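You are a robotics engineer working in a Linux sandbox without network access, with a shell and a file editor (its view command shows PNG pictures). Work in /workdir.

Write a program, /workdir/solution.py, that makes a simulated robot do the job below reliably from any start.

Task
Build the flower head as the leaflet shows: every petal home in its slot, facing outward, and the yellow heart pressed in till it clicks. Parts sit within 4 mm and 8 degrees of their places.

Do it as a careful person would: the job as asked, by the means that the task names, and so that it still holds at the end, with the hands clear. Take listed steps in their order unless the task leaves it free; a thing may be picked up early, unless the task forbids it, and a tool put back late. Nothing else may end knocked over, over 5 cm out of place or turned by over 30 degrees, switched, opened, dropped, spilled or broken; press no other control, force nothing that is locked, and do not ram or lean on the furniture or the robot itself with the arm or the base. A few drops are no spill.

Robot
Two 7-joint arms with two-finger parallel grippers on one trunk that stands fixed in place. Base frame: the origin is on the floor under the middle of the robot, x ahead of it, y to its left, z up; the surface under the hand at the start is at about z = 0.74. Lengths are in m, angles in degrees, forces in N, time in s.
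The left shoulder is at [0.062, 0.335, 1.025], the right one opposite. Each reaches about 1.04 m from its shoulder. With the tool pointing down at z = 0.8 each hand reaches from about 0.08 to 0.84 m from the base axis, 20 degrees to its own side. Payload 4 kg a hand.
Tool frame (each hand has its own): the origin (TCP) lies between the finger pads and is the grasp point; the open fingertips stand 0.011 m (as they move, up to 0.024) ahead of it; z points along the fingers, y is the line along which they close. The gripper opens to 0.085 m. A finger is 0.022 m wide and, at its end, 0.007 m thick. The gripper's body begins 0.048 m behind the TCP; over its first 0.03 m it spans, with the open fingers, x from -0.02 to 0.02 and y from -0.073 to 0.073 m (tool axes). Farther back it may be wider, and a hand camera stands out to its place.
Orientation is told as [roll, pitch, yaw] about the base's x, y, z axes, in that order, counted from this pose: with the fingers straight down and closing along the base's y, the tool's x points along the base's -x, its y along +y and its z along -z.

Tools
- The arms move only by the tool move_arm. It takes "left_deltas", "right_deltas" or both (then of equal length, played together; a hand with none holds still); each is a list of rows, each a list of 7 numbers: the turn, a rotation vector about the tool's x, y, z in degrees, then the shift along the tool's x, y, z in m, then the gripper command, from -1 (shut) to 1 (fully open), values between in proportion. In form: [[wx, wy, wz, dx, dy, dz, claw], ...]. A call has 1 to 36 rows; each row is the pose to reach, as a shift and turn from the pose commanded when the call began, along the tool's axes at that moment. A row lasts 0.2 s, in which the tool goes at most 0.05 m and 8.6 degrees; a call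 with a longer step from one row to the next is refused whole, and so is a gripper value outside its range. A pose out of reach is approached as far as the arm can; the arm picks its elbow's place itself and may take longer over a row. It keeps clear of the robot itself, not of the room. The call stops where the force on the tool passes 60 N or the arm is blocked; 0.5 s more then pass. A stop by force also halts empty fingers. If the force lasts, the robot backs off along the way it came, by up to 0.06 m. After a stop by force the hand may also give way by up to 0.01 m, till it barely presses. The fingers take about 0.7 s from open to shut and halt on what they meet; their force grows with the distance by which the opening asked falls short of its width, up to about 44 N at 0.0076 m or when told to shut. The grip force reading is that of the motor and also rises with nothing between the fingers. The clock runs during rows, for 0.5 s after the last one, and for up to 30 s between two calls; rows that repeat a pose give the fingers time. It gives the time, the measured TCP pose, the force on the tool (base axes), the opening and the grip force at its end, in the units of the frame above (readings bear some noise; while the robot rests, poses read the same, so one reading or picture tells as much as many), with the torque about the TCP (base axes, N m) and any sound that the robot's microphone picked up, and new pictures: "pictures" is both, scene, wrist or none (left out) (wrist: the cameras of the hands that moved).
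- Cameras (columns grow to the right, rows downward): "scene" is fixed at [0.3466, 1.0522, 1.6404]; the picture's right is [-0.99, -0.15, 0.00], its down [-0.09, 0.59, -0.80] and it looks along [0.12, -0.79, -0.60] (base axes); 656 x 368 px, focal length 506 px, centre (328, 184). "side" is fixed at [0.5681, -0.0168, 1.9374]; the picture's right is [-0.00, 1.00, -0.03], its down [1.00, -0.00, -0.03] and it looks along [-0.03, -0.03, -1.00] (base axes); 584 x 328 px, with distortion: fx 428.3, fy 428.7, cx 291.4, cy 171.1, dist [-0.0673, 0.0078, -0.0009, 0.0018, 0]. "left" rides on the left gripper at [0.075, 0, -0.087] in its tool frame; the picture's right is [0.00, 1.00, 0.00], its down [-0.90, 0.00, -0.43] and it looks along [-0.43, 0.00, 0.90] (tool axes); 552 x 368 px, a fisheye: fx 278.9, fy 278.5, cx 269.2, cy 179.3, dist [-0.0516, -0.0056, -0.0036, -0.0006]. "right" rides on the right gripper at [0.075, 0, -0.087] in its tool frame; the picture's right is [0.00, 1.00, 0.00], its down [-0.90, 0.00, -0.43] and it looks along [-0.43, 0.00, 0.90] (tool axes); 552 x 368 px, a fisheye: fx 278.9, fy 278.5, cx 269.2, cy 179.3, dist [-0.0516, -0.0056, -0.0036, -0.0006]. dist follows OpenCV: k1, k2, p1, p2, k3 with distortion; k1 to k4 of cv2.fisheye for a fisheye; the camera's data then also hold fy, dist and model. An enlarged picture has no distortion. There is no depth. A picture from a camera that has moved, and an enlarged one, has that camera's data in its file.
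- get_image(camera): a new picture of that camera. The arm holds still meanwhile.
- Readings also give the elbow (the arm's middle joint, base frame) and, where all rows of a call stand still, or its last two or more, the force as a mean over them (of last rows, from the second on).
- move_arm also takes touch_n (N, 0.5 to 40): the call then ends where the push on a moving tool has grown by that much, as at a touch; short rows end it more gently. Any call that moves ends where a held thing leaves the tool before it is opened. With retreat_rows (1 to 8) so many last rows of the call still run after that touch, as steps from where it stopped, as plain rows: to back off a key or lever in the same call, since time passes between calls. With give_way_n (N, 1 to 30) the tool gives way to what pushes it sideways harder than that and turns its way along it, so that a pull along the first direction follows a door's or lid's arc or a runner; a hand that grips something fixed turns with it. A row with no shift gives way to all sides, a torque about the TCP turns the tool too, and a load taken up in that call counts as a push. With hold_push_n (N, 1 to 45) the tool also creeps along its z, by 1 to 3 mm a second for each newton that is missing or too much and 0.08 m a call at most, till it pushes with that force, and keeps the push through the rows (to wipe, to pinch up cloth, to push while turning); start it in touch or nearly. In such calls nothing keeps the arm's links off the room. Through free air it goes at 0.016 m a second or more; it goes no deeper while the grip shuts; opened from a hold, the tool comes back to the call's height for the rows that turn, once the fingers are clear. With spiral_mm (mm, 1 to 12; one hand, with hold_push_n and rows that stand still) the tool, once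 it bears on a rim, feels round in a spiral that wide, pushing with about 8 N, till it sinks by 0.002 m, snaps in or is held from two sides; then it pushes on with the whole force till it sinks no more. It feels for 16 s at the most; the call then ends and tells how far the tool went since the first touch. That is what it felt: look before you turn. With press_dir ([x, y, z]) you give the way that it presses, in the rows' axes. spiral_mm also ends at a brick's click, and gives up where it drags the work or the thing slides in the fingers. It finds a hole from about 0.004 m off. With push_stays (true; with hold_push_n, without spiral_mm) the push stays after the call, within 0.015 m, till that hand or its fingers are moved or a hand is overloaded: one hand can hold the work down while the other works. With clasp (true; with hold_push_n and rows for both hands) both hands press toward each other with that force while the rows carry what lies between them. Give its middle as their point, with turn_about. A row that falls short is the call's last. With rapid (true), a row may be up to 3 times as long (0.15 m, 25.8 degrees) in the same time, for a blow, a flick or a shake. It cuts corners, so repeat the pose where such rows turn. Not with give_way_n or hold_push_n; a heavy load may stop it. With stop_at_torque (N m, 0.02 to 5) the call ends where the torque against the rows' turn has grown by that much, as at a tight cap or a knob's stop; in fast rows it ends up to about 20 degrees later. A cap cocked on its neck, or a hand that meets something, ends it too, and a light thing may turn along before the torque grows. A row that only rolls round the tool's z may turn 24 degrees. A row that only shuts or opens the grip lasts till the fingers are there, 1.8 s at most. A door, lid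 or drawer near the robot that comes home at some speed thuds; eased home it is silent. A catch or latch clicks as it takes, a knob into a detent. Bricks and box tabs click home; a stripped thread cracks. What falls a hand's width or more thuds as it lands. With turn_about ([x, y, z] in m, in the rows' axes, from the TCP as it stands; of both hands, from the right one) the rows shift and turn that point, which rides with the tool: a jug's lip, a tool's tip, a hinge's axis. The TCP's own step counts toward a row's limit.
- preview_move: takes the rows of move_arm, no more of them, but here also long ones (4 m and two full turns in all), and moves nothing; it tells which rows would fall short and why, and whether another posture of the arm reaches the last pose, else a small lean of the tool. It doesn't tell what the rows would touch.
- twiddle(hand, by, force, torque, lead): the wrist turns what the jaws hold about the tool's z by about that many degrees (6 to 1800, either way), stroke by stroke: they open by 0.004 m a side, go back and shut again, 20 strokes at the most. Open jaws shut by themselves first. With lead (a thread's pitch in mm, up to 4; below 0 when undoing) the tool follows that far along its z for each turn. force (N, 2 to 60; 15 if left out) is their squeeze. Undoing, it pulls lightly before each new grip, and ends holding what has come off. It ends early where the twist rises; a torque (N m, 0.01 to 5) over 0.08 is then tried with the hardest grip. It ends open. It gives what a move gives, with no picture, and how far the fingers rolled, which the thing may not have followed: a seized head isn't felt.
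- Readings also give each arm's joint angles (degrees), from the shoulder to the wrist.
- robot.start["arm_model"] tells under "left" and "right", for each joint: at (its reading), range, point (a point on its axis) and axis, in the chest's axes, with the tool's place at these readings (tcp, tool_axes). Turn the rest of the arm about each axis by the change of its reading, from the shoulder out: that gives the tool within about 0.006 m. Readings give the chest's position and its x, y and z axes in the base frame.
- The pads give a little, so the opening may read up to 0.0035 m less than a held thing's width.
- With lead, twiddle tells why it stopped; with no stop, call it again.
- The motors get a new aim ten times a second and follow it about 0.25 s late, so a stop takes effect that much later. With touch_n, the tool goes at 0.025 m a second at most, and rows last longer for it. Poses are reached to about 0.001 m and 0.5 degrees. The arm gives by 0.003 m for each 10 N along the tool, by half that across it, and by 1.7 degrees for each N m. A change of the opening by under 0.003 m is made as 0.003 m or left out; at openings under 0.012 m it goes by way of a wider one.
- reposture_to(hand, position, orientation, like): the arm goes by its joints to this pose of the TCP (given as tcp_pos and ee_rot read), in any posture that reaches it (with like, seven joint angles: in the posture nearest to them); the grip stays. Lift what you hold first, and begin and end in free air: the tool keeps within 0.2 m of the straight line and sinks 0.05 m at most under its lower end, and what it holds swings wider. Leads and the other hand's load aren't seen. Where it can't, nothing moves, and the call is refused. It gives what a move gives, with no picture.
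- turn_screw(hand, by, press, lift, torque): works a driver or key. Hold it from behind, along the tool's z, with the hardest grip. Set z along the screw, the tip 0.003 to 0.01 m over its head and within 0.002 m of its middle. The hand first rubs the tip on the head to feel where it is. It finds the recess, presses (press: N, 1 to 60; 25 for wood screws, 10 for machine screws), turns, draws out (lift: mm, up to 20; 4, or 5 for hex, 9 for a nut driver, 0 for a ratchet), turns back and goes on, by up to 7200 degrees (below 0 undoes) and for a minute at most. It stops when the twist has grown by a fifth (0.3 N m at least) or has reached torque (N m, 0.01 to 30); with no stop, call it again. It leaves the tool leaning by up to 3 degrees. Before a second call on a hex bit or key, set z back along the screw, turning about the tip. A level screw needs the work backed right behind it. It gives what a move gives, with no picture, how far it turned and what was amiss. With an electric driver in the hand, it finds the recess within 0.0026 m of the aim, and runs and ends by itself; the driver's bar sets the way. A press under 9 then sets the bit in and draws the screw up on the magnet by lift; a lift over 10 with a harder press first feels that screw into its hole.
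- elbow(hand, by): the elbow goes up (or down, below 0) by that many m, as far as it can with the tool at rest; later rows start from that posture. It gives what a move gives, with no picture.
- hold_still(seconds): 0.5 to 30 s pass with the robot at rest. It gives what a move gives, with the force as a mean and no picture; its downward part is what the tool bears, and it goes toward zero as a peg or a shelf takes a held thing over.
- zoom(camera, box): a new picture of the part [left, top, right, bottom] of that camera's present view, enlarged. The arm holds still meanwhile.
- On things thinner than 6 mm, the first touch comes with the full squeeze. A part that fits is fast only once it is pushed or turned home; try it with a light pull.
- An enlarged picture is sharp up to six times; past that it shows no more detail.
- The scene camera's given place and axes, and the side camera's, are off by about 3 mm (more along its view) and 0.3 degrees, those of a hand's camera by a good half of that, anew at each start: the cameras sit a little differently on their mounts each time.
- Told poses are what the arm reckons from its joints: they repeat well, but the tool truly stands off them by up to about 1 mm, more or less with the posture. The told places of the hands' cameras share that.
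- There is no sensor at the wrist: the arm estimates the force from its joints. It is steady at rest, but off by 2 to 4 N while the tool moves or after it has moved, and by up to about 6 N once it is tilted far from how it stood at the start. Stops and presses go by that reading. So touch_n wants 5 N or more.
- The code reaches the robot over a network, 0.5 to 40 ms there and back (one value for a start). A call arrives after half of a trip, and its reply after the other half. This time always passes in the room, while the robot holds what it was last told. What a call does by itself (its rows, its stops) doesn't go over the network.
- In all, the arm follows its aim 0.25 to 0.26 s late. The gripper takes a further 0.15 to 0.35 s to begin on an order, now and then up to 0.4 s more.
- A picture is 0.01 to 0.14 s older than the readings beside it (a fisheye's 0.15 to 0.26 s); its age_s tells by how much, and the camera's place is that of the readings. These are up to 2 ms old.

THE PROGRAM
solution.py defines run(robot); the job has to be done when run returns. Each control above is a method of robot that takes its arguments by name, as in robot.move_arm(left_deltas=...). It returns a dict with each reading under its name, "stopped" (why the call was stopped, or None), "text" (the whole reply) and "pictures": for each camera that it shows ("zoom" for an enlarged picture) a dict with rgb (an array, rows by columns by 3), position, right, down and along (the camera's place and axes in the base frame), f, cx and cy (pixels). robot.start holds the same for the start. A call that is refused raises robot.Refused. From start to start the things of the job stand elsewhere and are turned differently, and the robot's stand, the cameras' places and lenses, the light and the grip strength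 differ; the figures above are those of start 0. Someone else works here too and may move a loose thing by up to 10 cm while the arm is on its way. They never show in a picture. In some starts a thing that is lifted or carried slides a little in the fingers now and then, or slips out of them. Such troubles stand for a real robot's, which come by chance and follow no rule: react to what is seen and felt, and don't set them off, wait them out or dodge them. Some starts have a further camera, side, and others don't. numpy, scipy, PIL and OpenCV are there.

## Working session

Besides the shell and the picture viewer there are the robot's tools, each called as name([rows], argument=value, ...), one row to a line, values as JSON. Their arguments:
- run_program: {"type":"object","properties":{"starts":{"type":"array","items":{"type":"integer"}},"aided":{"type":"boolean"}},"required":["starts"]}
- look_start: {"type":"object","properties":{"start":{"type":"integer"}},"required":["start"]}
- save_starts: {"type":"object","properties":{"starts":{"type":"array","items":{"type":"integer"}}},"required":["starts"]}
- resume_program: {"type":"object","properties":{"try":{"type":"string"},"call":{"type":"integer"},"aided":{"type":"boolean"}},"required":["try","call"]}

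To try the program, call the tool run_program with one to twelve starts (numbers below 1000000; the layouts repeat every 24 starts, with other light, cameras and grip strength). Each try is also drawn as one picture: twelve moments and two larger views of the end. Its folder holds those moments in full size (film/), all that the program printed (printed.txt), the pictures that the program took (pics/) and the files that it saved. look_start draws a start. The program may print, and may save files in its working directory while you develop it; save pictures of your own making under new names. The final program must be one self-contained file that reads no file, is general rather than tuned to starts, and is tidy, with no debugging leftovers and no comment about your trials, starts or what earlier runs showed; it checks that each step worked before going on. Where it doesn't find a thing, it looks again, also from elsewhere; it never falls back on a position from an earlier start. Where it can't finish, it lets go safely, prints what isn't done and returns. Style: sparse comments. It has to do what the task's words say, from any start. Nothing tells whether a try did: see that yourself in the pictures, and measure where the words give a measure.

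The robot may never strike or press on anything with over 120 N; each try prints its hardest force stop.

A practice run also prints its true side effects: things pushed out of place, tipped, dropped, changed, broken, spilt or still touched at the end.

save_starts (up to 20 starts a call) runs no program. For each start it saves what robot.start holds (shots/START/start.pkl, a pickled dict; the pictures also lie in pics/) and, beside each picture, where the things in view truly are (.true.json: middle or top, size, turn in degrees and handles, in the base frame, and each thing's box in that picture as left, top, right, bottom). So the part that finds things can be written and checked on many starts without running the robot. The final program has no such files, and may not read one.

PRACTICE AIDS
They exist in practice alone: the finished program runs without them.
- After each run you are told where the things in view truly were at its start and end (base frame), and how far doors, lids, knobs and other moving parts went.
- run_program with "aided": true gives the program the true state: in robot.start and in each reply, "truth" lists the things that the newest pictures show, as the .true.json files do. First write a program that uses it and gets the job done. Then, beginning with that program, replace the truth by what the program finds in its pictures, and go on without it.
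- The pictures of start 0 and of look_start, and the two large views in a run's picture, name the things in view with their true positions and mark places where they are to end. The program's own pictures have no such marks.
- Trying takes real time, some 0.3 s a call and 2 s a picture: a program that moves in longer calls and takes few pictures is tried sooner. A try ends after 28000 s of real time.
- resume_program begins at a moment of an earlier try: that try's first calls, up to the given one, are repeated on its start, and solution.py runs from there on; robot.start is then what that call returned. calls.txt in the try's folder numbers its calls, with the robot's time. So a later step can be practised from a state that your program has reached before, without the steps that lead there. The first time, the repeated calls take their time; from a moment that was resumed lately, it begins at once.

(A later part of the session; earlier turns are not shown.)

run_program(starts=[24,30,33,35,49,50,52,56])

```text
start 24: the program ran to its end; ended at 1637 s after 734 calls; force stops 0; side effects: none; picture: runs/026_start24/film.png
truly, at the start (base frame, m): flower hub middle [0.575, -0.05, 0.792], turned -90.0 degrees; large flower petal middle [0.441, 0.33, 0.774], turned -90.0 degrees; large flower petal middle [0.554, 0.33, 0.774], turned -90.0 degrees; large flower petal middle [0.723, 0.351, 0.749], turned -87.0 degrees; large flower petal middle [0.441, 0.236, 0.774], turned -90.0 degrees; large flower petal middle [0.554, 0.236, 0.774], turned -90.0 degrees; large flower petal middle [0.667, 0.236, 0.774], turned -90.0 degrees; large flower petal middle [0.668, 0.142, 0.774], turned -90.0 degrees; medium flower petal middle [0.58, -0.261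, 0.783], turned -90.0 degrees; medium flower petal middle [0.58, -0.35, 0.783], turned -90.0 degrees; medium flower petal middle [0.58, -0.439, 0.783], turned -90.0 degrees; medium flower petal middle [0.68, -0.261, 0.783], turned -90.0 degrees; medium flower petal middle [0.68, -0.35, 0.783], turned -90.0 degrees; medium flower petal middle [0.68, -0.439, 0.783], turned -90.0 degrees; small flower petal middle [0.404, -0.045, 0.749], turned -163.0 degrees; small flower petal middle [0.493, -0.343, 0.79], turned -90.0 degrees
truly, at the end (base frame, m): flower hub middle [0.572, -0.054, 0.792], turned -90.0 degrees; large flower petal middle [0.475, -0.055, 0.833], turned -180.0 degrees; large flower petal middle [0.66, -0.011, 0.833], turned 26.0 degrees; large flower petal middle [0.511, 0.021, 0.833], turned 129.0 degrees; large flower petal middle [0.594, 0.041, 0.833], turned 77.0 degrees; large flower petal middle [0.513, -0.131, 0.833], turned -128.0 degrees; large flower petal middle [0.595, -0.149, 0.833], turned -77.0 degrees; large flower petal middle [0.66, -0.096, 0.833], turned -25.0 degrees; medium flower petal middle [0.573, -0.128, 0.849], turned -90.0 degrees; medium flower petal middle [0.636, -0.017, 0.849], turned 30.0 degrees; medium flower petal middle [0.636, -0.09, 0.849], turned -30.0 degrees; medium flower petal middle [0.509, -0.091, 0.849], turned -150.0 degrees; medium flower petal middle [0.509, -0.018, 0.849], turned 150.0 degrees; medium flower petal middle [0.572, 0.019, 0.849], turned 90.0 degrees; small flower petal middle [0.558, -0.01, 0.861], turned 108.0 degrees; small flower petal middle [0.61, -0.081, 0.861], turned -36.0 degrees
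.1  0.1  1.6 -0.5  0.   0.5]
[297] in [-0.   1.2 -0.1]
[301] PICK right medium petal True block -10 0 12 [7.5 0.  1.5] 2.1 True
[319] hover True 0.83 72.0 [ 0.4 -0.1  0.2 -0.4 -0.1 -0.2]
[324] in [-0.  -0.2 -0. ]
[328] PICK right medium petal True block -10 0 12 [7.5 0.  1.5] 2.1 True
[343] hover True 0.85 93.0 [-1.3  0.   0.6 -0.8  1.1  0. ]
[348] in [0.  0.8 0.2]
[352] PICK right medium petal True block -10 0 12 [7.5 0.  1.5] 2.1 True
[368] hover True 0.92 124.0 [-0.5  0.1  0.8  0.3  0.1 -0.2]
[373] in [ 0.1 -0.1 -0.5]
[377] PICK right medium petal True block -10 0 12 [7.5 0.  1.5] 2.1 True
[397] hover True 0.96 128.0 [-0.8  0.1  0.2 -0.6  0.4  0.6]
[402] in [-0.2  0.2 -0.4]
[406] Setback: no medium petal to take.
[447] unexplained [array([ 775., -555.,  757.])] missing []
[447] found {1: 1, 2: 5, 3: 1} [(3, [399.0, -164.0, 763.0], [-61.0, 0.0, 79.0]), (2, [401.0, -255.0, 761.0], [-0.0, 0.0, 53.0]), (2, [436.0, -34.0, 756.0], [-162.0, -0.0, 65.0]), (2, [411.0, -399.0, 758.0], [137.0, 0.0, 67.0]), (2, [480.0, -495.0, 757.0], [-70.0, 0.0, 68.0])]
[447] PICK right medium petal True block 0 0 2 [7.5 0.  0. ] 3.0 True
[464] hover True 0.94 104.0 [ 0.2 -0.   0.2 -0.9 -0.2  0.2]
[469] in [ 0.2  0.3 -0.3]
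[484] PICK left small petal False block 10 0 55 [6. 0. 3.] 3.4 True
[486] Setback: no way for the left hand.
[486] PICK right small petal True block 0 0 3 [7.5 0.  4.5] 1.0 True
[503] hover True 1.0 29.0 [ 0.9  0.  -0.2 -0.4 -0.4 -0. ]
[508] in [ 0.5 -0.2 -0.4]
[512] PICK left small petal False block 0 4 65 [7.5 0.  4.5] 5.5 True
[531] hover True 0.75 59.0 [ 0.8 -0.2  0.3 -0.2 -0.1 -0.3]
[536] in [ 0.1  0.1 -0.4]
[540] PICK right small petal False block 20 4 48 [6. 0. 0.] 6.4 True
[559] hover True 0.95 93.0 [ 1.  -0.1 -0.  -0.5  0.1 -0. ]
[564] in [-0.4  0.3 -0.2]
[568] PICK right small petal False block 60 0 7 [9.  0.  7.5] 7.7 False
[598] laid
[598] PICK right small petal False block 0 0 62 [7.5 0.  6. ] 5.4 True
[617] hover True 0.75 51.0 [ 0.2  0.   1.3 -0.1  0.9 -0. ]
[622] in [-1.3  0.7 -0.2]
[626] PICK left small petal False block 60 8 10 [0. 0. 0.] 10.2 False
[656] laid
[656] PICK left small petal False block 0 0 62 [7.5 0.  4.5] 3.6 True
[673] hover True 0.92 105.0 [ 1.4 -0.   0.1  0.1 -0.1 -0.2]
[678] in [ 0.  -0.3  0.1]
[693] PICK right heart False head 20 0 59 [ 0.   0.  -1.5] 1.9 True
[712] hover True 0.99 170.0 [ 0.8 -0.6 -0.4 -0.5 -0.  -4.9]
[717] press 17 True
[717] in [-0.3  1.4 -0. ]
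[732] The flower head is built.
cpu 160 calls 734 refused 1

start 30: the program ran to its end; ended at 1409 s after 698 calls; force stops 0; side effects: none; picture: runs/026_start30/film.png
truly, at the start (base frame, m): flower hub middle [0.483, 0.104, 0.792], turned -134.0 degrees; large flower petal middle [0.397, 0.481, 0.774], turned -90.0 degrees; large flower petal middle [0.51, 0.481, 0.774], turned -90.0 degrees; large flower petal middle [0.623, 0.481, 0.774], turned -90.0 degrees; large flower petal middle [0.397, 0.387, 0.774], turned -90.0 degrees; large flower petal middle [0.51, 0.387, 0.774], turned -90.0 degrees; large flower petal middle [0.623, 0.387, 0.774], turned -90.0 degrees; large flower petal middle [0.785, 0.373, 0.744], turned -3.0 degrees; medium flower petal middle [0.535, -0.11, 0.783], turned -90.0 degrees; medium flower petal middle [0.535, -0.199, 0.783], turned -90.0 degrees; medium flower petal middle [0.535, -0.288, 0.783], turned -90.0 degrees; medium flower petal middle [0.753, -0.255, 0.742], turned -97.0 degrees; medium flower petal middle [0.635, -0.199, 0.783], turned -90.0 degrees; medium flower petal middle [0.635, -0.288, 0.783], turned -90.0 degrees; small flower petal middle [0.448, -0.112, 0.79], turned -90.0 degrees; small flower petal middle [0.33, -0.319, 0.747], turned -101.0 degrees
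truly, at the end (base frame, m): flower hub middle [0.478, 0.1, 0.792], turned -135.0 degrees; large flower petal middle [0.511, 0.009, 0.833], turned -70.0 degrees; large flower petal middle [0.382, 0.088, 0.833], turned -173.0 degrees; large flower petal middle [0.57, 0.068, 0.833], turned -19.0 degrees; large flower petal middle [0.56, 0.152, 0.833], turned 33.0 degrees; large flower petal middle [0.488, 0.196, 0.833], turned 84.0 degrees; large flower petal middle [0.409, 0.168, 0.833], turned 135.0 degrees; large flower petal middle [0.427, 0.017, 0.833], turned -122.0 degrees; medium flower petal middle [0.549, 0.081, 0.849], turned -15.0 degrees; medium flower petal middle [0.498, 0.029, 0.849], turned -75.0 degrees; medium flower petal middle [0.426, 0.048, 0.849], turned -135.0 degrees; medium flower petal middle [0.53, 0.152, 0.849], turned 45.0 degrees; medium flower petal middle [0.407, 0.118, 0.849], turned 165.0 degrees; medium flower petal middle [0.458, 0.171, 0.849], turned 105.0 degrees; small flower petal middle [0.486, 0.054, 0.861], turned -81.0 degrees; small flower petal middle [0.445, 0.132, 0.861], turned 135.0 degrees
tal True block -10 0 12 [7.5 0.  1.5] 2.7 True
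[233] hover True 0.97 99.0 [-1.   0.   1.3  0.1  0.4 -0.4]
[238] in [ 0.3  0.3 -0.8]
[242] PICK left large petal True block -10 0 12 [7.5 0.  0. ] 2.0 True
[259] hover True 0.97 105.0 [0.2 0.1 1.2 0.1 0.3 0.4]
[264] in [ 0.4 -0.4 -0.1]
[277] PICK right medium petal True block -10 0 12 [7.5 0.  1.5] 2.1 True
[296] hover True 0.98 121.0 [-0.6 -0.3  0.6  0.8  0.7  0.9]
[301] in [ 0.5  0.2 -0.6]
[305] PICK right medium petal True block -10 0 12 [7.5 0.  1.5] 2.1 True
[320] hover True 0.97 63.0 [-1.2  0.  -0.  -0.   1.1  0. ]
[325] in [ 0.6  0.2 -0.4]
[329] PICK right medium petal True block -10 0 12 [7.5 0.  1.5] 2.1 True
[346] hover True 0.35 80.0 [-0.   0.   1.1 -0.3  0.2 -0.1]
[351] in [ 0.2  0.2 -0.2]
[355] PICK right medium petal True block -10 0 12 [7.5 0.  1.5] 2.1 True
[372] hover True 0.93 118.0 [0.2 0.  0.8 0.7 0.6 0.1]
[377] in [ 0.2  0.6 -0.7]
[381] PICK right medium petal True block -10 0 12 [7.5 0.  1.5] 2.4 True
[398] hover True 0.94 127.0 [-0.2  0.   0.6  0.5  1.1 -0.2]
[403] in [ 1.1  0.6 -0.2]
[407] PICK right medium petal False block 30 0 17 [7.5 0.  7.5] 7.3 False
[441] laid
[441] PICK left medium petal False block 0 0 47 [7.5 0.  0. ] 3.2 True
[458] hover True 0.93 92.0 [ 0.1 -0.3  0.9  0.4  0.3  0.2]
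[463] in [ 0.6 -0.6 -0.2]
[476] PICK right small petal False block 10 0 57 [6. 0. 3.] 3.6 True
[495] hover True 0.86 94.0 [ 0.8  0.   0.2  0.7 -0.2  0.6]
[500] in [ 0.9  0.3 -0.1]
[504] PICK right small petal True block 0 0 3 [7.5 0.  4.5] 0.9 True
[519] hover True 1.0 27.0 [-0.9  0.  -0.5  0.   0.4 -0. ]
[524] in [ 0.4  0.1 -0.5]
[528] PICK right small petal True block 0 0 3 [7.5 0.  4.5] 2.1 True
[543] hover True 0.92 98.0 [ 0.8  0.  -0.6 -0.3 -0.5  0.3]
[548] in [ 0.1  0.2 -0.6]
[552] PICK right small petal False block 20 0 48 [6. 0. 0.] 4.9 True
[571] hover True 0.93 105.0 [-0.2  0.3 -0.3 -0.2  0.   0.1]
[575] NOT IN [ 0.6  0.7 14.2]
[582] hover True 0.94 133.0 [0.4 0.1 0.2 0.5 0.4 0.7]
[587] in [ 0.6 -0.4 -0.5]
[591] PICK left small petal False block 15 28 44 [-7.5  0.   0. ] 15.9 False
[625] laid
[625] PICK left small petal False block 10 0 52 [6. 0. 3.] 3.5 True
[642] hover True 0.86 83.0 [1.6 0.  0.6 0.1 1.1 0.6]
[647] in [-0.5  0.6  0.1]
[660] PICK left heart False head 20 0 60 [ 0.   0.  -1.5] 2.5 True
[675] hover True 0.98 164.0 [ 0.8  0.7 -0.1 -0.4 -0.4  6.5]
[680] press 17 False
[681] press 25 True
[681] in [ 0.7 -0.8 -0.3]
[694] The flower head is built.
cpu 113 calls 698 refused 2

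start 33: the program ran to its end; ended at 1535 s after 753 calls; force stops 0; side effects: none; picture: runs/026_start33/film.png
truly, at the start (base frame, m): flower hub middle [0.455, 0.149, 0.792], turned -99.0 degrees; large flower petal middle [0.347, 0.481, 0.774], turned -90.0 degrees; large flower petal middle [0.46, 0.481, 0.774], turned -90.0 degrees; large flower petal middle [0.573, 0.481, 0.774], turned -90.0 degrees; large flower petal middle [0.347, 0.387, 0.774], turned -90.0 degrees; large flower petal middle [0.46, 0.387, 0.774], turned -90.0 degrees; large flower petal middle [0.769, 0.386, 0.744], turned -60.0 degrees; large flower petal middle [0.573, 0.293, 0.774], turned -90.0 degrees; medium flower petal middle [0.485, -0.111, 0.783], turned -90.0 degrees; medium flower petal middle [0.485, -0.2, 0.783], turned -90.0 degrees; medium flower petal middle [0.485, -0.289, 0.783], turned -90.0 degrees; medium flower petal middle [0.585, -0.111, 0.783], turned -90.0 degrees; medium flower petal middle [0.585, -0.2, 0.783], turned -90.0 degrees; medium flower petal middle [0.655, -0.293, 0.742], turned 87.0 degrees; small flower petal middle [0.281, 0.171, 0.747], turned 123.0 degrees; small flower petal middle [0.319, -0.358, 0.747], turned -99.0 degrees
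truly, at the end (base frame, m): flower hub middle [0.45, 0.15, 0.792], turned -100.0 degrees; large flower petal middle [0.456, 0.053, 0.833], turned -87.0 degrees; large flower petal middle [0.355, 0.166, 0.833], turned 170.0 degrees; large flower petal middle [0.404, 0.235, 0.833], turned 119.0 degrees; large flower petal middle [0.544, 0.176, 0.833], turned 16.0 degrees; large flower petal middle [0.488, 0.239, 0.833], turned 67.0 degrees; large flower petal middle [0.378, 0.085, 0.833], turned -138.0 degrees; large flower petal middle [0.529, 0.093, 0.833], turned -36.0 degrees; medium flower petal middle [0.438, 0.077, 0.849], turned -100.0 degrees; medium flower petal middle [0.507, 0.103, 0.849], turned -40.0 degrees; medium flower petal middle [0.381, 0.125, 0.849], turned -160.0 degrees; medium flower petal middle [0.394, 0.197, 0.849], turned 140.0 degrees; medium flower petal middle [0.519, 0.175, 0.849], turned 20.0 degrees; medium flower petal middle [0.463, 0.222, 0.849], turned 80.0 degrees; small flower petal middle [0.492, 0.17, 0.861], turned 26.0 degrees; small flower petal middle [0.483, 0.117, 0.861], turned -46.0 degrees
PICK left large petal True block -10 0 12 [7.5 0.  1.5] 1.7 True
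[297] hover True 0.95 110.0 [ 0.7 -0.   1.4 -0.3  1.4 -0.4]
[302] in [ 0.   0.1 -0.2]
[306] PICK left large petal True block -10 0 12 [7.5 0.  1.5] 1.7 True
[323] hover True 0.97 92.0 [-0.1  0.   1.2 -0.4  0.9 -0.2]
[328] in [ 0.4 -0.2 -0.7]
[332] PICK left large petal True block -10 0 12 [7.5 0.  1.5] 1.7 True
[347] hover True 0.99 92.0 [-0.   0.   0.4 -0.   0.6  0. ]
[352] in [0.2 0.  0. ]
[365] PICK right medium petal True block -10 0 12 [7.5 0.  1.5] 2.1 True
[384] hover True 0.94 71.0 [ 0.7  0.3  0.2 -1.   0.   0.4]
[389] in [-0.1  0.3 -0.5]
[393] PICK right medium petal True block -10 0 12 [7.5 0.  1.5] 2.1 True
[410] hover True 0.86 80.0 [ 0.8  0.   0.5 -1.1 -0.1 -0.4]
[415] in [-0.1 -0.4 -0.1]
[419] PICK right medium petal True block -10 0 13 [7.5 0.  1.5] 2.2 True
[436] hover True 0.95 83.0 [-0.2  0.   0.6 -0.6  0.1  0.2]
[441] in [-0.3  1.1 -0.1]
[445] PICK right medium petal True block -10 0 12 [7.5 0.  1.5] 2.4 True
[462] hover True 0.93 137.0 [ 0.7  0.1  0.2 -1.1  0.5  0.4]
[467] in [-0.3  0.3 -0.5]
[471] PICK right medium petal True block 0 0 2 [7.5 0.  0. ] 2.6 True
[488] hover True 0.91 121.0 [ 0.  -0.   0.3 -0.5 -0.1  0.2]
[493] in [0.2 0.  0.3]
[497] PICK right medium petal False block 15 0 32 [-7.5  0.   7.5] 6.4 False
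[527] laid
[527] PICK right medium petal False block 0 0 47 [7.5 0.  0. ] 3.5 True
[544] hover True 0.94 121.0 [ 0.7 -0.   0.9  0.4  0.3  0.4]
[549] in [ 0.2  0.2 -0.1]
[564] PICK right small petal False block 10 0 57 [6.  0.  1.5] 3.5 True
[581] hover True 0.92 62.0 [ 1.8  0.   0.5  0.  -0.3 -0.1]
[586] in [-0.4 -0.5 -0.6]
[590] PICK left small petal False block 0 0 62 [7.5 0.  4.5] 2.4 True
[612] hover True 0.97 31.0 [ 0.8 -0.  -0.5  0.  -0.7  0. ]
[617] in [ 0.8  0.2 -0.4]
[621] PICK left small petal False block 10 0 52 [6. 0. 3.] 3.5 True
[637] hover True 0.93 103.0 [ 0.3  0.  -0.1  0.3  0.3  0.4]
[642] in [ 0.4 -0.2 -0.6]
[646] PICK right small petal False block 10 0 52 [6. 0. 3.] 3.7 True
[665] hover True 0.94 93.0 [ 1.2 -0.1  0.8  0.5  0.2  0.8]
[670] in [ 0.3 -1.1 -0.1]
[674] PICK right small petal False block 10 8 58 [6. 0. 3.] 5.6 True
[692] hover True 0.87 63.0 [ 0.9  0.   0.5 -0.5 -0.5 -0.3]
[697] in [-0.2  0.5  0.2]
[714] PICK right heart False head 20 0 61 [ 0.   0.  -1.5] 1.7 True
[731] hover True 0.93 175.0 [ 0.2 -0.5  0.1 -0.8 -0.2 -5.4]
[736] press 17 True
[736] in [ 0.2  0.3 -0.2]
[751] The flower head is built.
cpu 158 calls 753 refused 2

start 35: the program ran to its end; ended at 1828 s after 846 calls; force stops 0; side effects: none; picture: runs/026_start35/film.png
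truly, at the start (base frame, m): flower hub middle [0.418, 0.061, 0.792], turned -82.0 degrees; large flower petal middle [0.387, 0.448, 0.748], turned -19.0 degrees; large flower petal middle [0.51, 0.381, 0.774], turned -90.0 degrees; large flower petal middle [0.623, 0.381, 0.774], turned -90.0 degrees; large flower petal middle [0.397, 0.287, 0.774], turned -90.0 degrees; large flower petal middle [0.51, 0.287, 0.774], turned -90.0 degrees; large flower petal middle [0.623, 0.287, 0.774], turned -90.0 degrees; large flower petal middle [0.623, 0.193, 0.774], turned -90.0 degrees; medium flower petal middle [0.535, -0.21, 0.783], turned -90.0 degrees; medium flower petal middle [0.535, -0.299, 0.783], turned -90.0 degrees; medium flower petal middle [0.535, -0.388, 0.783], turned -90.0 degrees; medium flower petal middle [0.635, -0.21, 0.783], turned -90.0 degrees; medium flower petal middle [0.635, -0.299, 0.783], turned -90.0 degrees; medium flower petal middle [0.635, -0.388, 0.783], turned -90.0 degrees; small flower petal middle [0.371, -0.07, 0.751], turned 75.0 degrees; small flower petal middle [0.481, -0.242, 0.755], turned -48.0 degrees
truly, at the end (base frame, m): flower hub middle [0.416, 0.056, 0.792], turned -83.0 degrees; large flower petal middle [0.426, 0.153, 0.833], turned 84.0 degrees; large flower petal middle [0.45, -0.035, 0.833], turned -70.0 degrees; large flower petal middle [0.509, 0.026, 0.833], turned -18.0 degrees; large flower petal middle [0.498, 0.109, 0.833], turned 33.0 degrees; large flower petal middle [0.366, -0.027, 0.833], turned -121.0 degrees; large flower petal middle [0.32, 0.044, 0.833], turned -173.0 degrees; large flower petal middle [0.347, 0.124, 0.833], turned 136.0 degrees; medium flower petal middle [0.484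, 0.028, 0.849], turned -23.0 degrees; medium flower petal middle [0.475, 0.101, 0.849], turned 37.0 degrees; medium flower petal middle [0.426, -0.017, 0.849], turned -83.0 degrees; medium flower petal middle [0.358, 0.011, 0.849], turned -143.0 degrees; medium flower petal middle [0.349, 0.084, 0.849], turned 157.0 degrees; medium flower petal middle [0.407, 0.129, 0.849], turned 97.0 degrees; small flower petal middle [0.397, 0.098, 0.861], turned 115.0 degrees; small flower petal middle [0.461, 0.097, 0.858], turned 43.0 degrees
al True block -10 0 12 [7.5 0.  1.5] 2.1 True
[374] hover True 0.94 82.0 [ 0.2  0.   1.  -1.1  0.4  0. ]
[379] in [-0.2  0.5  0.1]
[383] PICK right medium petal True block -10 0 12 [7.5 0.  1.5] 2.1 True
[398] hover True 0.93 122.0 [-1.5  0.1 -0.2 -1.   1.   0.3]
[403] in [ 0.5  0.4 -0.2]
[407] PICK right medium petal True block -10 0 12 [7.5 0.  1.5] 2.1 True
[424] hover True 0.94 142.0 [-1.  -0.2  0.3 -1.3 -0.3  0. ]
[429] in [ 0.   0.2 -0.4]
[433] PICK right medium petal True block -10 0 12 [ 7.5  0.  -3. ] 4.6 True
[450] hover True 0.91 116.0 [-0.4 -0.1  0.2 -2.6  0.2  0.1]
[455] in [ 0.2  0.3 -0.2]
[468] PICK right small petal False block 10 0 57 [6. 0. 3.] 3.1 True
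[483] hover True 0.94 99.0 [ 0.3  0.   0.9 -0.8 -0.1  0.1]
[488] in [-0.1  1.1  0.3]
[492] PICK right small petal False block 0 0 62 [7.5 0.  4.5] 3.1 True
[510] hover True 0.97 62.0 [1.3 0.  0.5 0.4 0.  0.5]
[515] in [-0.2  0.2 -0.3]
[519] PICK left small petal False block 0 0 62 [7.5 0.  6. ] 3.6 True
[539] hover True 1.0 22.0 [-0.2  0.   1.1  0.  -0.  -0. ]
[544] in [ 0.5 -0.1  0. ]
[548] PICK right small petal False block 0 0 57 [9. 0. 3.] 5.6 True
[567] hover True 0.93 28.0 [-1.8  0.   0.6  0.   0.3  0. ]
[572] in [-0.4  1.8  0.8]
[576] PICK right small petal False block 75 0 35 [-4.5  0.   1.5] 7.4 False
[605] laid
[605] PICK right small petal False block 10 0 52 [6. 0. 3.] 3.6 True
[622] hover True 0.93 97.0 [ 1.4  0.   0.8  0.1 -0.2  0.6]
[627] in [-0.6 -0.   0.1]
[633]    home? False (2, 3) 1 0.2 [ 0.7  0.1 -2.7  1.4  3.7  1.3]
[644]    home? False (2, 3) 3 0.15 [-0.4 -0.1 -0.7  0.8  4.3  2.5]
[644] Setback: a small petal isn't home.
[684] unexplained [array([425., -15., 771.])] missing [2]
[684] found {3: 1} [(3, [490.0, 183.0, 764.0], [89.0, 0.0, 79.0])]
[684] Setback: no small petal to take.
[724] unexplained [] missing [2]
[724] found {3: 1} [(3, [490.0, 183.0, 764.0], [89.0, 0.0, 80.0])]
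[724] Setback: no small petal to take.
[764] unexplained [] missing [2]
[764] found {3: 1} [(3, [490.0, 183.0, 764.0], [89.0, 0.0, 79.0])]
[764] Setback: no small petal to take.
[804] unexplained [] missing [2]
[804] found {3: 1} [(3, [490.0, 183.0, 764.0], [89.0, 0.0, 79.0])]
[804] Setback: no small petal to take.
[844] unexplained [] missing [2]
[844] found {3: 1} [(3, [490.0, 183.0, 764.0], [89.0, 0.0, 80.0])]
[844] Not finished: no small petal that can be taken is in sight. Seats still empty: {'large petal': 0, 'medium petal': 0, 'small petal': 1, 'heart': 1}.
cpu 137 calls 846 refused 1

start 49: the program ran to its end; ended at 1614 s after 742 calls; force stops 0; side effects: none; picture: runs/026_start49/film.png
truly, at the start (base frame, m): flower hub middle [0.468, 0.085, 0.792], turned -167.0 degrees; large flower petal middle [0.338, 0.51, 0.745], turned 5.0 degrees; large flower petal middle [0.46, 0.431, 0.774], turned -90.0 degrees; large flower petal middle [0.573, 0.431, 0.774], turned -90.0 degrees; large flower petal middle [0.347, 0.337, 0.774], turned -90.0 degrees; large flower petal middle [0.46, 0.337, 0.774], turned -90.0 degrees; large flower petal middle [0.573, 0.337, 0.774], turned -90.0 degrees; large flower petal middle [0.573, 0.243, 0.774], turned -90.0 degrees; medium flower petal middle [0.485, -0.16, 0.783], turned -90.0 degrees; medium flower petal middle [0.485, -0.249, 0.783], turned -90.0 degrees; medium flower petal middle [0.485, -0.338, 0.783], turned -90.0 degrees; medium flower petal middle [0.585, -0.16, 0.783], turned -90.0 degrees; medium flower petal middle [0.788, -0.277, 0.742], turned -32.0 degrees; medium flower petal middle [0.585, -0.338, 0.783], turned -90.0 degrees; small flower petal middle [0.275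, -0.394, 0.747], turned -101.0 degrees; small flower petal middle [0.267, -0.122, 0.747], turned -119.0 degrees
truly, at the end (base frame, m): flower hub middle [0.464, 0.082, 0.792], turned -166.0 degrees; large flower petal middle [0.442, 0.176, 0.833], turned 104.0 degrees; large flower petal middle [0.377, 0.039, 0.833], turned -154.0 degrees; large flower petal middle [0.376, 0.123, 0.833], turned 155.0 degrees; large flower petal middle [0.524, 0.158, 0.833], turned 52.0 degrees; large flower petal middle [0.561, 0.083, 0.833], turned 1.0 degrees; large flower petal middle [0.444, -0.013, 0.833], turned -102.0 degrees; large flower petal middle [0.526, 0.007, 0.833], turned -51.0 degrees; medium flower petal middle [0.515, 0.029, 0.849], turned -46.0 degrees; medium flower petal middle [0.443, 0.011, 0.849], turned -106.0 degrees; medium flower petal middle [0.393, 0.064, 0.849], turned -166.0 degrees; medium flower petal middle [0.414, 0.135, 0.849], turned 134.0 degrees; medium flower petal middle [0.485, 0.152, 0.849], turned 74.0 degrees; medium flower petal middle [0.536, 0.099, 0.849], turned 14.0 degrees; small flower petal middle [0.453, 0.127, 0.861], turned 104.0 degrees; small flower petal middle [0.504, 0.106, 0.861], turned 32.0 degrees
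  1.3  0.9 -0.2  0.4]
[265] in [-0.4  0.1 -0.7]
[269] PICK left large petal True block -10 0 12 [7.5 0.  1.5] 1.6 True
[286] hover True 0.96 93.0 [ 0.2  0.   1.3 -0.3  0.3  0. ]
[291] in [ 0.9  0.2 -0.4]
[295] PICK left large petal True block -10 0 12 [7.5 0.  1.5] 1.6 True
[310] hover True 0.96 78.0 [ 1.1  0.   1.4 -0.1 -0.1  0.2]
[315] in [-0.1 -0.3 -0. ]
[328] PICK right medium petal True block -10 0 12 [7.5 0.  1.5] 2.1 True
[347] hover True 0.88 78.0 [ 0.2 -0.2  1.   0.3  0.6 -0. ]
[352] in [ 0.3  0.1 -0.2]
[356] PICK right medium petal True block -10 0 12 [7.5 0.  1.5] 2.1 True
[371] hover True 1.0 50.0 [-0.3  0.   0.2 -0.6  1.   0.4]
[376] in [ 0.2  0.3 -0.3]
[380] PICK right medium petal True block -10 0 12 [7.5 0.  1.5] 2.1 True
[397] hover True 0.93 73.0 [-0.5  0.1  1.1 -0.1  0.6 -0. ]
[402] in [ 0.5  0.7 -0. ]
[406] PICK right medium petal True block -10 0 12 [7.5 0.  1.5] 2.1 True
[423] hover True 0.94 124.0 [-0.5 -0.   0.9 -0.   0.8 -0. ]
[428] in [ 0.8  0.4 -0.6]
[432] PICK right medium petal True block 0 0 2 [7.5 0.  0. ] 2.4 True
[447] hover True 0.93 125.0 [-1.  -0.   0.9  0.5 -0.   0.2]
[452] in [ 0.   0.2 -0.1]
[456] PICK right medium petal False block 60 8 15 [-7.5  0.   7.5] 6.6 False
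[487] laid
[487] PICK left medium petal False block 0 0 47 [7.5 0.  0. ] 3.2 True
[506] hover True 0.97 73.0 [ 0.9 -0.1  0.1 -0.  -0.4 -0.2]
[511] in [ 0.4  0.1 -0.6]
[524] PICK right small petal False block 10 0 57 [6.  0.  1.5] 3.4 True
[543] hover True 0.89 125.0 [ 0.1  0.1 -0.5 -0.1 -0.1 -0.1]
[548] in [ 0.7  0.2 -0.3]
[552] PICK left small petal False block 10 0 52 [6.  0.  1.5] 2.9 True
[571] hover True 0.92 119.0 [ 0.2  0.1 -0.7  0.6  0.2 -0.2]
[576] in [-0.   0.1 -0.5]
[580] PICK right small petal False block 10 0 52 [6. 0. 3.] 4.2 True
[599] hover True 0.94 94.0 [0.3 0.  0.8 0.3 0.2 0.5]
[604] in [ 0.3  0.8 -0.2]
[608] PICK right small petal False block 20 0 42 [6. 0. 0.] 4.8 True
[626] hover True 0.91 94.0 [ 1.1  0.1 -0.3 -0.5 -0.3 -1. ]
[631] in [ 0.3  0.7 -0.3]
[635] PICK left small petal False block 75 0 8 [0.  0.  1.5] 4.9 False
[665] laid
[665] PICK left small petal False block 0 0 62 [7.5 0.  4.5] 3.4 True
[682] hover True 1.0 48.0 [-0.2 -0.1 -0.4  0.3 -0.1  0.1]
[687] in [ 0.4 -0.4 -0.3]
[700] PICK right heart False head 20 0 61 [ 0.   0.  -1.5] 1.6 True
[719] hover True 0.91 179.0 [-0.3 -0.3  0.8 -0.6 -0.3  5.8]
[724] press 17 False
[725] press 25 True
[725] in [ 0.3  0.4 -0.6]
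[740] The flower head is built.
cpu 155 calls 742 refused 0

start 50: the program ran to its end; ended at 1853 s after 856 calls; force stops 0; side effects: none; picture: runs/026_start50/film.png
truly, at the start (base frame, m): flower hub middle [0.402, 0.077, 0.792], turned 55.0 degrees; large flower petal middle [0.347, 0.381, 0.774], turned -90.0 degrees; large flower petal middle [0.46, 0.381, 0.774], turned -90.0 degrees; large flower petal middle [0.573, 0.381, 0.774], turned -90.0 degrees; large flower petal middle [0.347, 0.287, 0.774], turned -90.0 degrees; large flower petal middle [0.46, 0.287, 0.774], turned -90.0 degrees; large flower petal middle [0.744, 0.291, 0.744], turned -8.0 degrees; large flower petal middle [0.573, 0.193, 0.774], turned -90.0 degrees; medium flower petal middle [0.485, -0.21, 0.783], turned -90.0 degrees; medium flower petal middle [0.311, -0.098, 0.747], turned -22.0 degrees; medium flower petal middle [0.485, -0.388, 0.783], turned -90.0 degrees; medium flower petal middle [0.585, -0.21, 0.783], turned -90.0 degrees; medium flower petal middle [0.585, -0.299, 0.783], turned -90.0 degrees; medium flower petal middle [0.585, -0.388, 0.783], turned -90.0 degrees; small flower petal middle [0.419, -0.134, 0.751], turned -163.0 degrees; small flower petal middle [0.278, -0.241, 0.747], turned 131.0 degrees
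truly, at the end (base frame, m): flower hub middle [0.387, -0.114, 0.792], turned 28.0 degrees; large flower petal middle [0.482, -0.132, 0.833], turned -11.0 degrees; large flower petal middle [0.348, -0.203, 0.833], turned -114.0 degrees; large flower petal middle [0.309, -0.056, 0.833], turned 143.0 degrees; large flower petal middle [0.432, -0.2, 0.833], turned -62.0 degrees; large flower petal middle [0.461, -0.051, 0.833], turned 40.0 degrees; large flower petal middle [0.293, -0.139, 0.833], turned -165.0 degrees; large flower petal middle [0.384, -0.017, 0.833], turned 92.0 degrees; medium flower petal middle [0.384, -0.187, 0.849], turned -92.0 degrees; medium flower petal middle [0.449, -0.153, 0.849], turned -32.0 degrees; medium flower petal middle [0.322, -0.148, 0.849], turned -152.0 degrees; medium flower petal middle [0.325, -0.075, 0.849], turned 148.0 degrees; medium flower petal middle [0.39, -0.04, 0.849], turned 88.0 degrees; medium flower petal middle [0.452, -0.08, 0.849], turned 28.0 degrees; small flower petal middle [0.346, -0.093, 0.861], turned 154.0 degrees; small flower petal middle [0.355, -0.147, 0.861], turned -134.0 degrees
l True block -10 0 12 [7.5 0.  1.5] 2.1 True
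[409] hover True 0.92 132.0 [ 0.6  0.   2.3 -1.1  0.7  0.6]
[414] in [0.4 0.3 0.6]
[418] PICK right medium petal True block -10 0 12 [7.5 0.  1.5] 2.1 True
[435] hover True 0.93 123.0 [ 0.4  0.1  1.2  0.1 -0.  -0.2]
[440] in [-0.1  0.2  0.1]
[444] PICK right medium petal True block 0 0 2 [7.5 0.  0. ] 2.7 True
[461] hover True 0.88 129.0 [-1.3 -0.1  0.4 -0.2 -0.3  0.7]
[466] in [ 0.2 -0.5 -0.1]
[479] PICK right small petal False block 0 0 53 [7.5 0.  4.5] 1.9 True
[496] hover True 0.95 62.0 [ 2.5 -0.  -4.8  0.2  2.1 -0.2]
[501] in [-0.5  0.9 -0.5]
[505] PICK left small petal False block 10 0 52 [6.  0.  1.5] 3.2 True
[524] hover True 0.92 139.0 [ 5.5 -0.3 -2.7  0.5 -0.2  0.3]
[529] in [ 0.6  0.1 -0.3]
[533] PICK right small petal False block 10 0 57 [7.5 0.  0. ] 5.9 True
[543] Setback: a part slipped out of the fingers.
[585] unexplained [] missing []
[585] found {3: 1, 2: 3} [(3, [625.0, -71.0, 762.0], [137.0, 0.0, 78.0]), (2, [378.0, -408.0, 760.0], [58.0, -0.0, 53.0]), (2, [299.0, -265.0, 759.0], [131.0, 2.0, 68.0]), (2, [298.0, -420.0, 756.0], [169.0, 0.0, 73.0])]
[585] PICK left small petal False block 0 0 53 [7.5 0.  6. ] 4.9 True
[602] hover True 0.88 26.0 [-0.8 -0.  -1.2  0.  -1.2 -0. ]
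[607] in [ 0.3 -0.5 -0.4]
[611] PICK right small petal False block 90 0 17 [0.  0.  1.5] 6.0 False
[622] Setback: a part slipped out of the fingers.
[664] unexplained [] missing []
[664] found {3: 1, 2: 2} [(3, [625.0, -71.0, 763.0], [137.0, 0.0, 79.0]), (2, [289.0, -376.0, 758.0], [119.0, 2.0, 68.0]), (2, [299.0, -265.0, 758.0], [131.0, 3.0, 68.0])]
[664] PICK left small petal False block 10 0 58 [6. 0. 3.] 6.4 True
[680] look_down FAILED
[680] hub again
[690] Setback: the hub has been moved.
[698] hover True 0.97 109.0 [ 5.5 -0.  -3.3  0.3 -0.2  0.2]
[703] in [ 0.  -0.6 -0.2]
[747] unexplained [array([425., -70., 757.])] missing []
[747] found {3: 1, 2: 1} [(3, [625.0, -71.0, 762.0], [137.0, 0.0, 78.0]), (2, [299.0, -265.0, 755.0], [131.0, 2.0, 66.0])]
[747] PICK right small petal False block 105 0 39 [-4.5  0.   3. ] 8.9 False
[775] laid
[775] PICK left small petal False block 10 0 52 [6. 0. 3.] 4.0 True
[794] hover True 0.98 94.0 [-0.4  0.  -0.7 -0.2  0.5  0.1]
[799] in [ 0.1  0.2 -0.3]
[812] PICK right heart False head 20 8 58 [ 0.   0.  -1.5] 3.0 True
[834] hover True 0.95 164.0 [ 0.5 -6.2  1.8 -7.6 -0.4 -6.3]
[839] press 17 True
[839] in [-0.4 -0.2  0.3]
[852] The flower head is built.
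cpu 220 calls 856 refused 0

start 52: the program ran to its end; ended at 1726 s after 820 calls; force stops 0; side effects: none; picture: runs/026_start52/film.png
truly, at the start (base frame, m): flower hub middle [0.466, -0.062, 0.792], turned -131.0 degrees; large flower petal middle [0.481, 0.363, 0.758], turned -103.0 degrees; large flower petal middle [0.61, 0.331, 0.774], turned -90.0 degrees; large flower petal middle [0.723, 0.331, 0.774], turned -90.0 degrees; large flower petal middle [0.497, 0.237, 0.774], turned -90.0 degrees; large flower petal middle [0.61, 0.237, 0.774], turned -90.0 degrees; large flower petal middle [0.872, 0.264, 0.744], turned 57.0 degrees; large flower petal middle [0.723, 0.143, 0.774], turned -90.0 degrees; medium flower petal middle [0.635, -0.26, 0.783], turned -90.0 degrees; medium flower petal middle [0.635, -0.349, 0.783], turned -90.0 degrees; medium flower petal middle [0.635, -0.438, 0.783], turned -90.0 degrees; medium flower petal middle [0.735, -0.26, 0.783], turned -90.0 degrees; medium flower petal middle [0.735, -0.349, 0.783], turned -90.0 degrees; medium flower petal middle [0.735, -0.438, 0.783], turned -90.0 degrees; small flower petal middle [0.567, -0.279, 0.751], turned -26.0 degrees; small flower petal middle [0.634, -0.14, 0.751], turned 64.0 degrees
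truly, at the end (base frame, m): flower hub middle [0.456, -0.067, 0.792], turned -137.0 degrees; large flower petal middle [0.539, -0.018, 0.833], turned 30.0 degrees; large flower petal middle [0.359, -0.075, 0.833], turned -175.0 degrees; large flower petal middle [0.401, -0.148, 0.833], turned -124.0 degrees; large flower petal middle [0.47, 0.029, 0.833], turned 82.0 degrees; large flower petal middle [0.389, 0.003, 0.833], turned 133.0 degrees; large flower petal middle [0.485, -0.16, 0.833], turned -73.0 degrees; large flower petal middle [0.546, -0.102, 0.833], turned -21.0 degrees; medium flower petal middle [0.472, -0.139, 0.849], turned -77.0 degrees; medium flower petal middle [0.402, -0.118, 0.849], turned -137.0 degrees; medium flower petal middle [0.526, -0.089, 0.849], turned -17.0 degrees; medium flower petal middle [0.385, -0.046, 0.849], turned 163.0 degrees; medium flower petal middle [0.439, 0.004, 0.849], turned 103.0 degrees; medium flower petal middle [0.509, -0.017, 0.849], turned 43.0 degrees; small flower petal middle [0.424, -0.033, 0.861], turned 133.0 degrees; small flower petal middle [0.478, -0.027, 0.861], turned 61.0 degrees
er True 0.34 74.0 [ 1.4 -0.1  0.7 -0.2  0.5 -0.1]
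[378] in [ 0.9 -0.6 -0.1]
[382] PICK right medium petal True block -10 0 12 [7.5 0.  1.5] 2.1 True
[397] hover True 0.91 103.0 [ 1.3  0.   0.9 -0.6  0.9  0.1]
[402] in [0.5 0.2 0.2]
[406] PICK right medium petal True block -10 0 12 [7.5 0.  1.5] 2.1 True
[423] hover True 0.93 126.0 [ 0.5  0.   0.6 -0.2  0.  -0.2]
[428] in [ 0.7  0.3 -0.5]
[432] PICK right medium petal True block 0 0 2 [7.5 0.  0. ] 2.6 True
[449] hover True 0.92 118.0 [-0.  -0.1 -0.1 -1.3 -0.3  0.2]
[454] in [ 0.6 -0.3 -0.3]
[467] PICK left small petal False block 0 4 62 [7.5 0.  4.5] 3.4 True
[485] look_down FAILED
[485] hub again
[495] Setback: the hub has been moved.
[501] hover True 0.97 33.0 [-0.5  0.  -0.6 -0.   0.2  0. ]
[506] in [ 0.3 -0.2 -0.4]
[550] unexplained [array([ 435., -305.,  757.]), array([ 455., -310.,  757.]), array([ 425., -325.,  757.]), array([ 415., -295.,  757.])] missing [2]
[559] look_for [ 425. -325.  757.] (2, array([ 424.8, -304.2,  758. ]))
[559] found {3: 1, 2: 4} [(3, [665.0, 109.0, 763.0], [149.0, 0.0, 80.0]), (2, [537.0, -263.0, 758.0], [-27.0, -0.0, 61.0]), (2, [470.0, -452.0, 756.0], [145.0, 0.0, 67.0]), (2, [438.0, -267.0, 758.0], [-61.0, 28.0, 60.0]), (2, [423.0, -355.0, 752.0], [91.0, 22.0, 55.0])]
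[559] PICK left small petal False block 10 0 57 [6.  0.  1.5] 4.7 True
[580] hover True 0.89 82.0 [-0.1  0.1 -0.3  0.5  0.  -0.8]
[585] in [ 0.3  0.3 -0.5]
[589] PICK left small petal False block 75 8 25 [-6.  0.  0.] 11.3 False
[620] laid
[620] PICK left small petal False block 10 0 52 [6. 0. 3.] 4.2 True
[637] hover True 0.91 87.0 [ 0.5  0.1 -0.1  0.3  0.5  0.7]
[642] in [0.1 0.4 0.2]
[646] PICK right small petal False block 60 8 15 [0. 0. 0.] 9.2 False
[674] laid
[674] PICK right small petal False block 10 0 52 [6. 0. 3.] 3.6 True
[693] hover False 0.58 81.0 [ 0.  0. -0.  0.  0.  0.]
[699] hover True 0.88 65.0 [ 1.6 -0.   0.7 -0.  -0.1 -0.2]
[704] in [ 0.8 -0.4 -0.2]
[708] PICK right small petal False block 15 28 52 [7.5 0.  1.5] 14.8 False
[737] laid
[737] PICK right small petal False block 10 0 52 [6. 0. 3.] 4.1 True
[754] hover False 0.58 84.0 [ 0.  0. -0.  0.  0.  0.]
[760] hover True 0.9 124.0 [ 1.5  0.1 -0.1  0.2 -0.  -0.1]
[765] in [ 0.5 -0.1 -0.3]
[778] PICK right heart False head 20 0 60 [ 0.   0.  -1.5] 1.8 True
[797] hover True 0.85 163.0 [ 1.2  0.4  0.9  0.3 -0.1 -8.2]
[802] press 17 False
[803] press 25 True
[803] in [0.4 0.1 0.2]
[816] The flower head is built.
cpu 183 calls 820 refused 2

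start 56: the program ran to its end; ended at 2157 s after 960 calls; force stops 0; side effects: none; picture: runs/026_start56/film.png
truly, at the start (base frame, m): flower hub middle [0.522, -0.005, 0.792], turned -15.0 degrees; large flower petal middle [0.497, 0.436, 0.774], turned -90.0 degrees; large flower petal middle [0.61, 0.436, 0.774], turned -90.0 degrees; large flower petal middle [0.723, 0.435, 0.774], turned -90.0 degrees; large flower petal middle [0.496, 0.342, 0.774], turned -90.0 degrees; large flower petal middle [0.609, 0.342, 0.774], turned -90.0 degrees; large flower petal middle [0.722, 0.341, 0.774], turned -90.0 degrees; large flower petal middle [0.721, 0.247, 0.774], turned -90.0 degrees; medium flower petal middle [0.631, -0.156, 0.783], turned -90.0 degrees; medium flower petal middle [0.63, -0.245, 0.783], turned -90.0 degrees; medium flower petal middle [0.63, -0.334, 0.783], turned -90.0 degrees; medium flower petal middle [0.731, -0.157, 0.783], turned -90.0 degrees; medium flower petal middle [0.73, -0.246, 0.783], turned -90.0 degrees; medium flower petal middle [0.778, -0.359, 0.743], turned 63.0 degrees; small flower petal middle [0.544, -0.157, 0.79], turned -90.0 degrees; small flower petal middle [0.543, -0.237, 0.79], turned -90.0 degrees
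truly, at the end (base frame, m): flower hub middle [0.518, -0.007, 0.792], turned -13.0 degrees; large flower petal middle [0.497, 0.088, 0.833], turned 103.0 degrees; large flower petal middle [0.431, -0.049, 0.833], turned -155.0 degrees; large flower petal middle [0.615, -0.007, 0.833], turned 0.0 degrees; large flower petal middle [0.579, 0.069, 0.833], turned 51.0 degrees; large flower petal middle [0.431, 0.036, 0.833], turned 154.0 degrees; large flower petal middle [0.496, -0.101, 0.833], turned -103.0 degrees; large flower petal middle [0.578, -0.083, 0.833], turned -52.0 degrees; medium flower petal middle [0.539, -0.077, 0.849], turned -73.0 degrees; medium flower petal middle [0.59, -0.024, 0.849], turned -13.0 degrees; medium flower petal middle [0.468, -0.06, 0.849], turned -133.0 degrees; medium flower petal middle [0.446, 0.01, 0.849], turned 167.0 degrees; medium flower petal middle [0.497, 0.064, 0.849], turned 107.0 degrees; medium flower petal middle [0.569, 0.047, 0.849], turned 47.0 degrees; small flower petal middle [0.553, 0.024, 0.861], turned 41.0 degrees; small flower petal middle [0.507, -0.052, 0.861], turned -103.0 degrees
[473] laid
[473] PICK left medium petal False block 0 0 47 [7.5 0.  0. ] 3.3 True
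[490] hover True 0.89 95.0 [-0.4 -0.1  1.   0.6 -0.6  0.6]
[495] in [-0.  -0.8 -0.4]
[510] PICK left small petal False block 0 0 62 [7.5 0.  4.5] 2.2 True
[527] hover True 0.95 55.0 [-1.1  0.  -0.6  0.7 -0.2  0.4]
[532] in [-0.5  0.  -0.9]
[536] PICK right small petal True block 0 0 3 [7.5 0.  0. ] 3.2 True
[555] hover True 0.83 63.0 [ 0.1 -0.1 -0.3 -0.2 -0.1 -0.1]
[560] in [ 0.1 -0.4 -0.4]
[564] PICK right small petal True block 0 0 3 [7.5 0.  0. ] 3.1 True
[583] hover True 0.91 56.0 [-0.3 -0.  -1.5  0.7 -2.  -0.5]
[588] in [-0.2  0.2 -0.8]
[592] PICK left small petal False block 20 8 40 [6. 0. 0.] 10.9 True
[613] hover True 0.9 110.0 [ 0.8 -0.1 -0.3 -0.2 -1.2 -0.1]
[618] in [ 0.6  0.5 -0.4]
[622] PICK right small petal False blade 0 0 49 [0.  0.  4.5] 16.9 False
[627] Setback: the small petal isn't where it was.
[668] unexplained [] missing []
[668] found {3: 1, 2: 1} [(3, [548.0, 219.0, 765.0], [-171.0, 0.0, 79.0]), (2, [437.0, -283.0, 752.0], [116.0, 0.0, -91.0])]
[668] PICK right small petal False blade 0 0 48 [0. 0. 3.] 19.0 False
[699] laid
[699] PICK right small petal False block 10 0 52 [6. 0. 3.] 4.4 True
[719] hover True 0.76 109.0 [ 1.7 -0.  -0.  -0.2  0.2 -0.6]
[724] in [ 0.1  0.9 -0.8]
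[730]    home? False (2, 3) 1 0.22 [ 0.1 -0.2 -1.7 -2.   6.9  3.3]
[741]    home? False (2, 3) 3 0.09 [ 0.1 -0.  -0.1  0.3 -0.8  3.7]
[741] Setback: a small petal isn't home.
[781] unexplained [] missing [2]
[781] found {3: 1} [(3, [548.0, 219.0, 765.0], [-171.0, 0.0, 80.0])]
[781] Setback: no small petal to take.
[821] unexplained [array([505.,  20., 855.]), array([ 825., -455.,  757.])] missing [2]
[832] look_for [505.  20. 855.] None
[842] look_for [ 825. -455.  757.] None
[842] found {3: 1} [(3, [549.0, 218.0, 763.0], [-171.0, 0.0, 79.0])]
[842] Setback: no small petal to take.
[880] unexplained [] missing []
[880] found {3: 1, 2: 1} [(3, [548.0, 219.0, 764.0], [-171.0, 0.0, 80.0]), (2, [507.0, 16.0, 848.0], [117.0, -7.0, 26.0])]
[880] PICK left small petal False block 0 8 25 [7.5 0.  1.5] 6.3 True
[899] hover True 0.72 74.0 [ 0.7 -0.   0.7 -0.2 -0.6 -0.4]
[904] in [ 0.6 -0.6 -0.2]
[919]    home? True (0, 3) 3 0.96 [ 0.4 -0.6 -1.9  0.8 -0.1  0.2]
[919] PICK right heart False head 20 0 60 [ 0.   0.  -1.5] 4.7 True
[938] hover True 0.84 160.0 [ 1.5 -1.  -1.4 -1.3 -0.1  5. ]
[943] press 17 True
[943] in [ 0.1 -0.  -0. ]
[958] The flower head is built.
cpu 308 calls 960 refused 3
```

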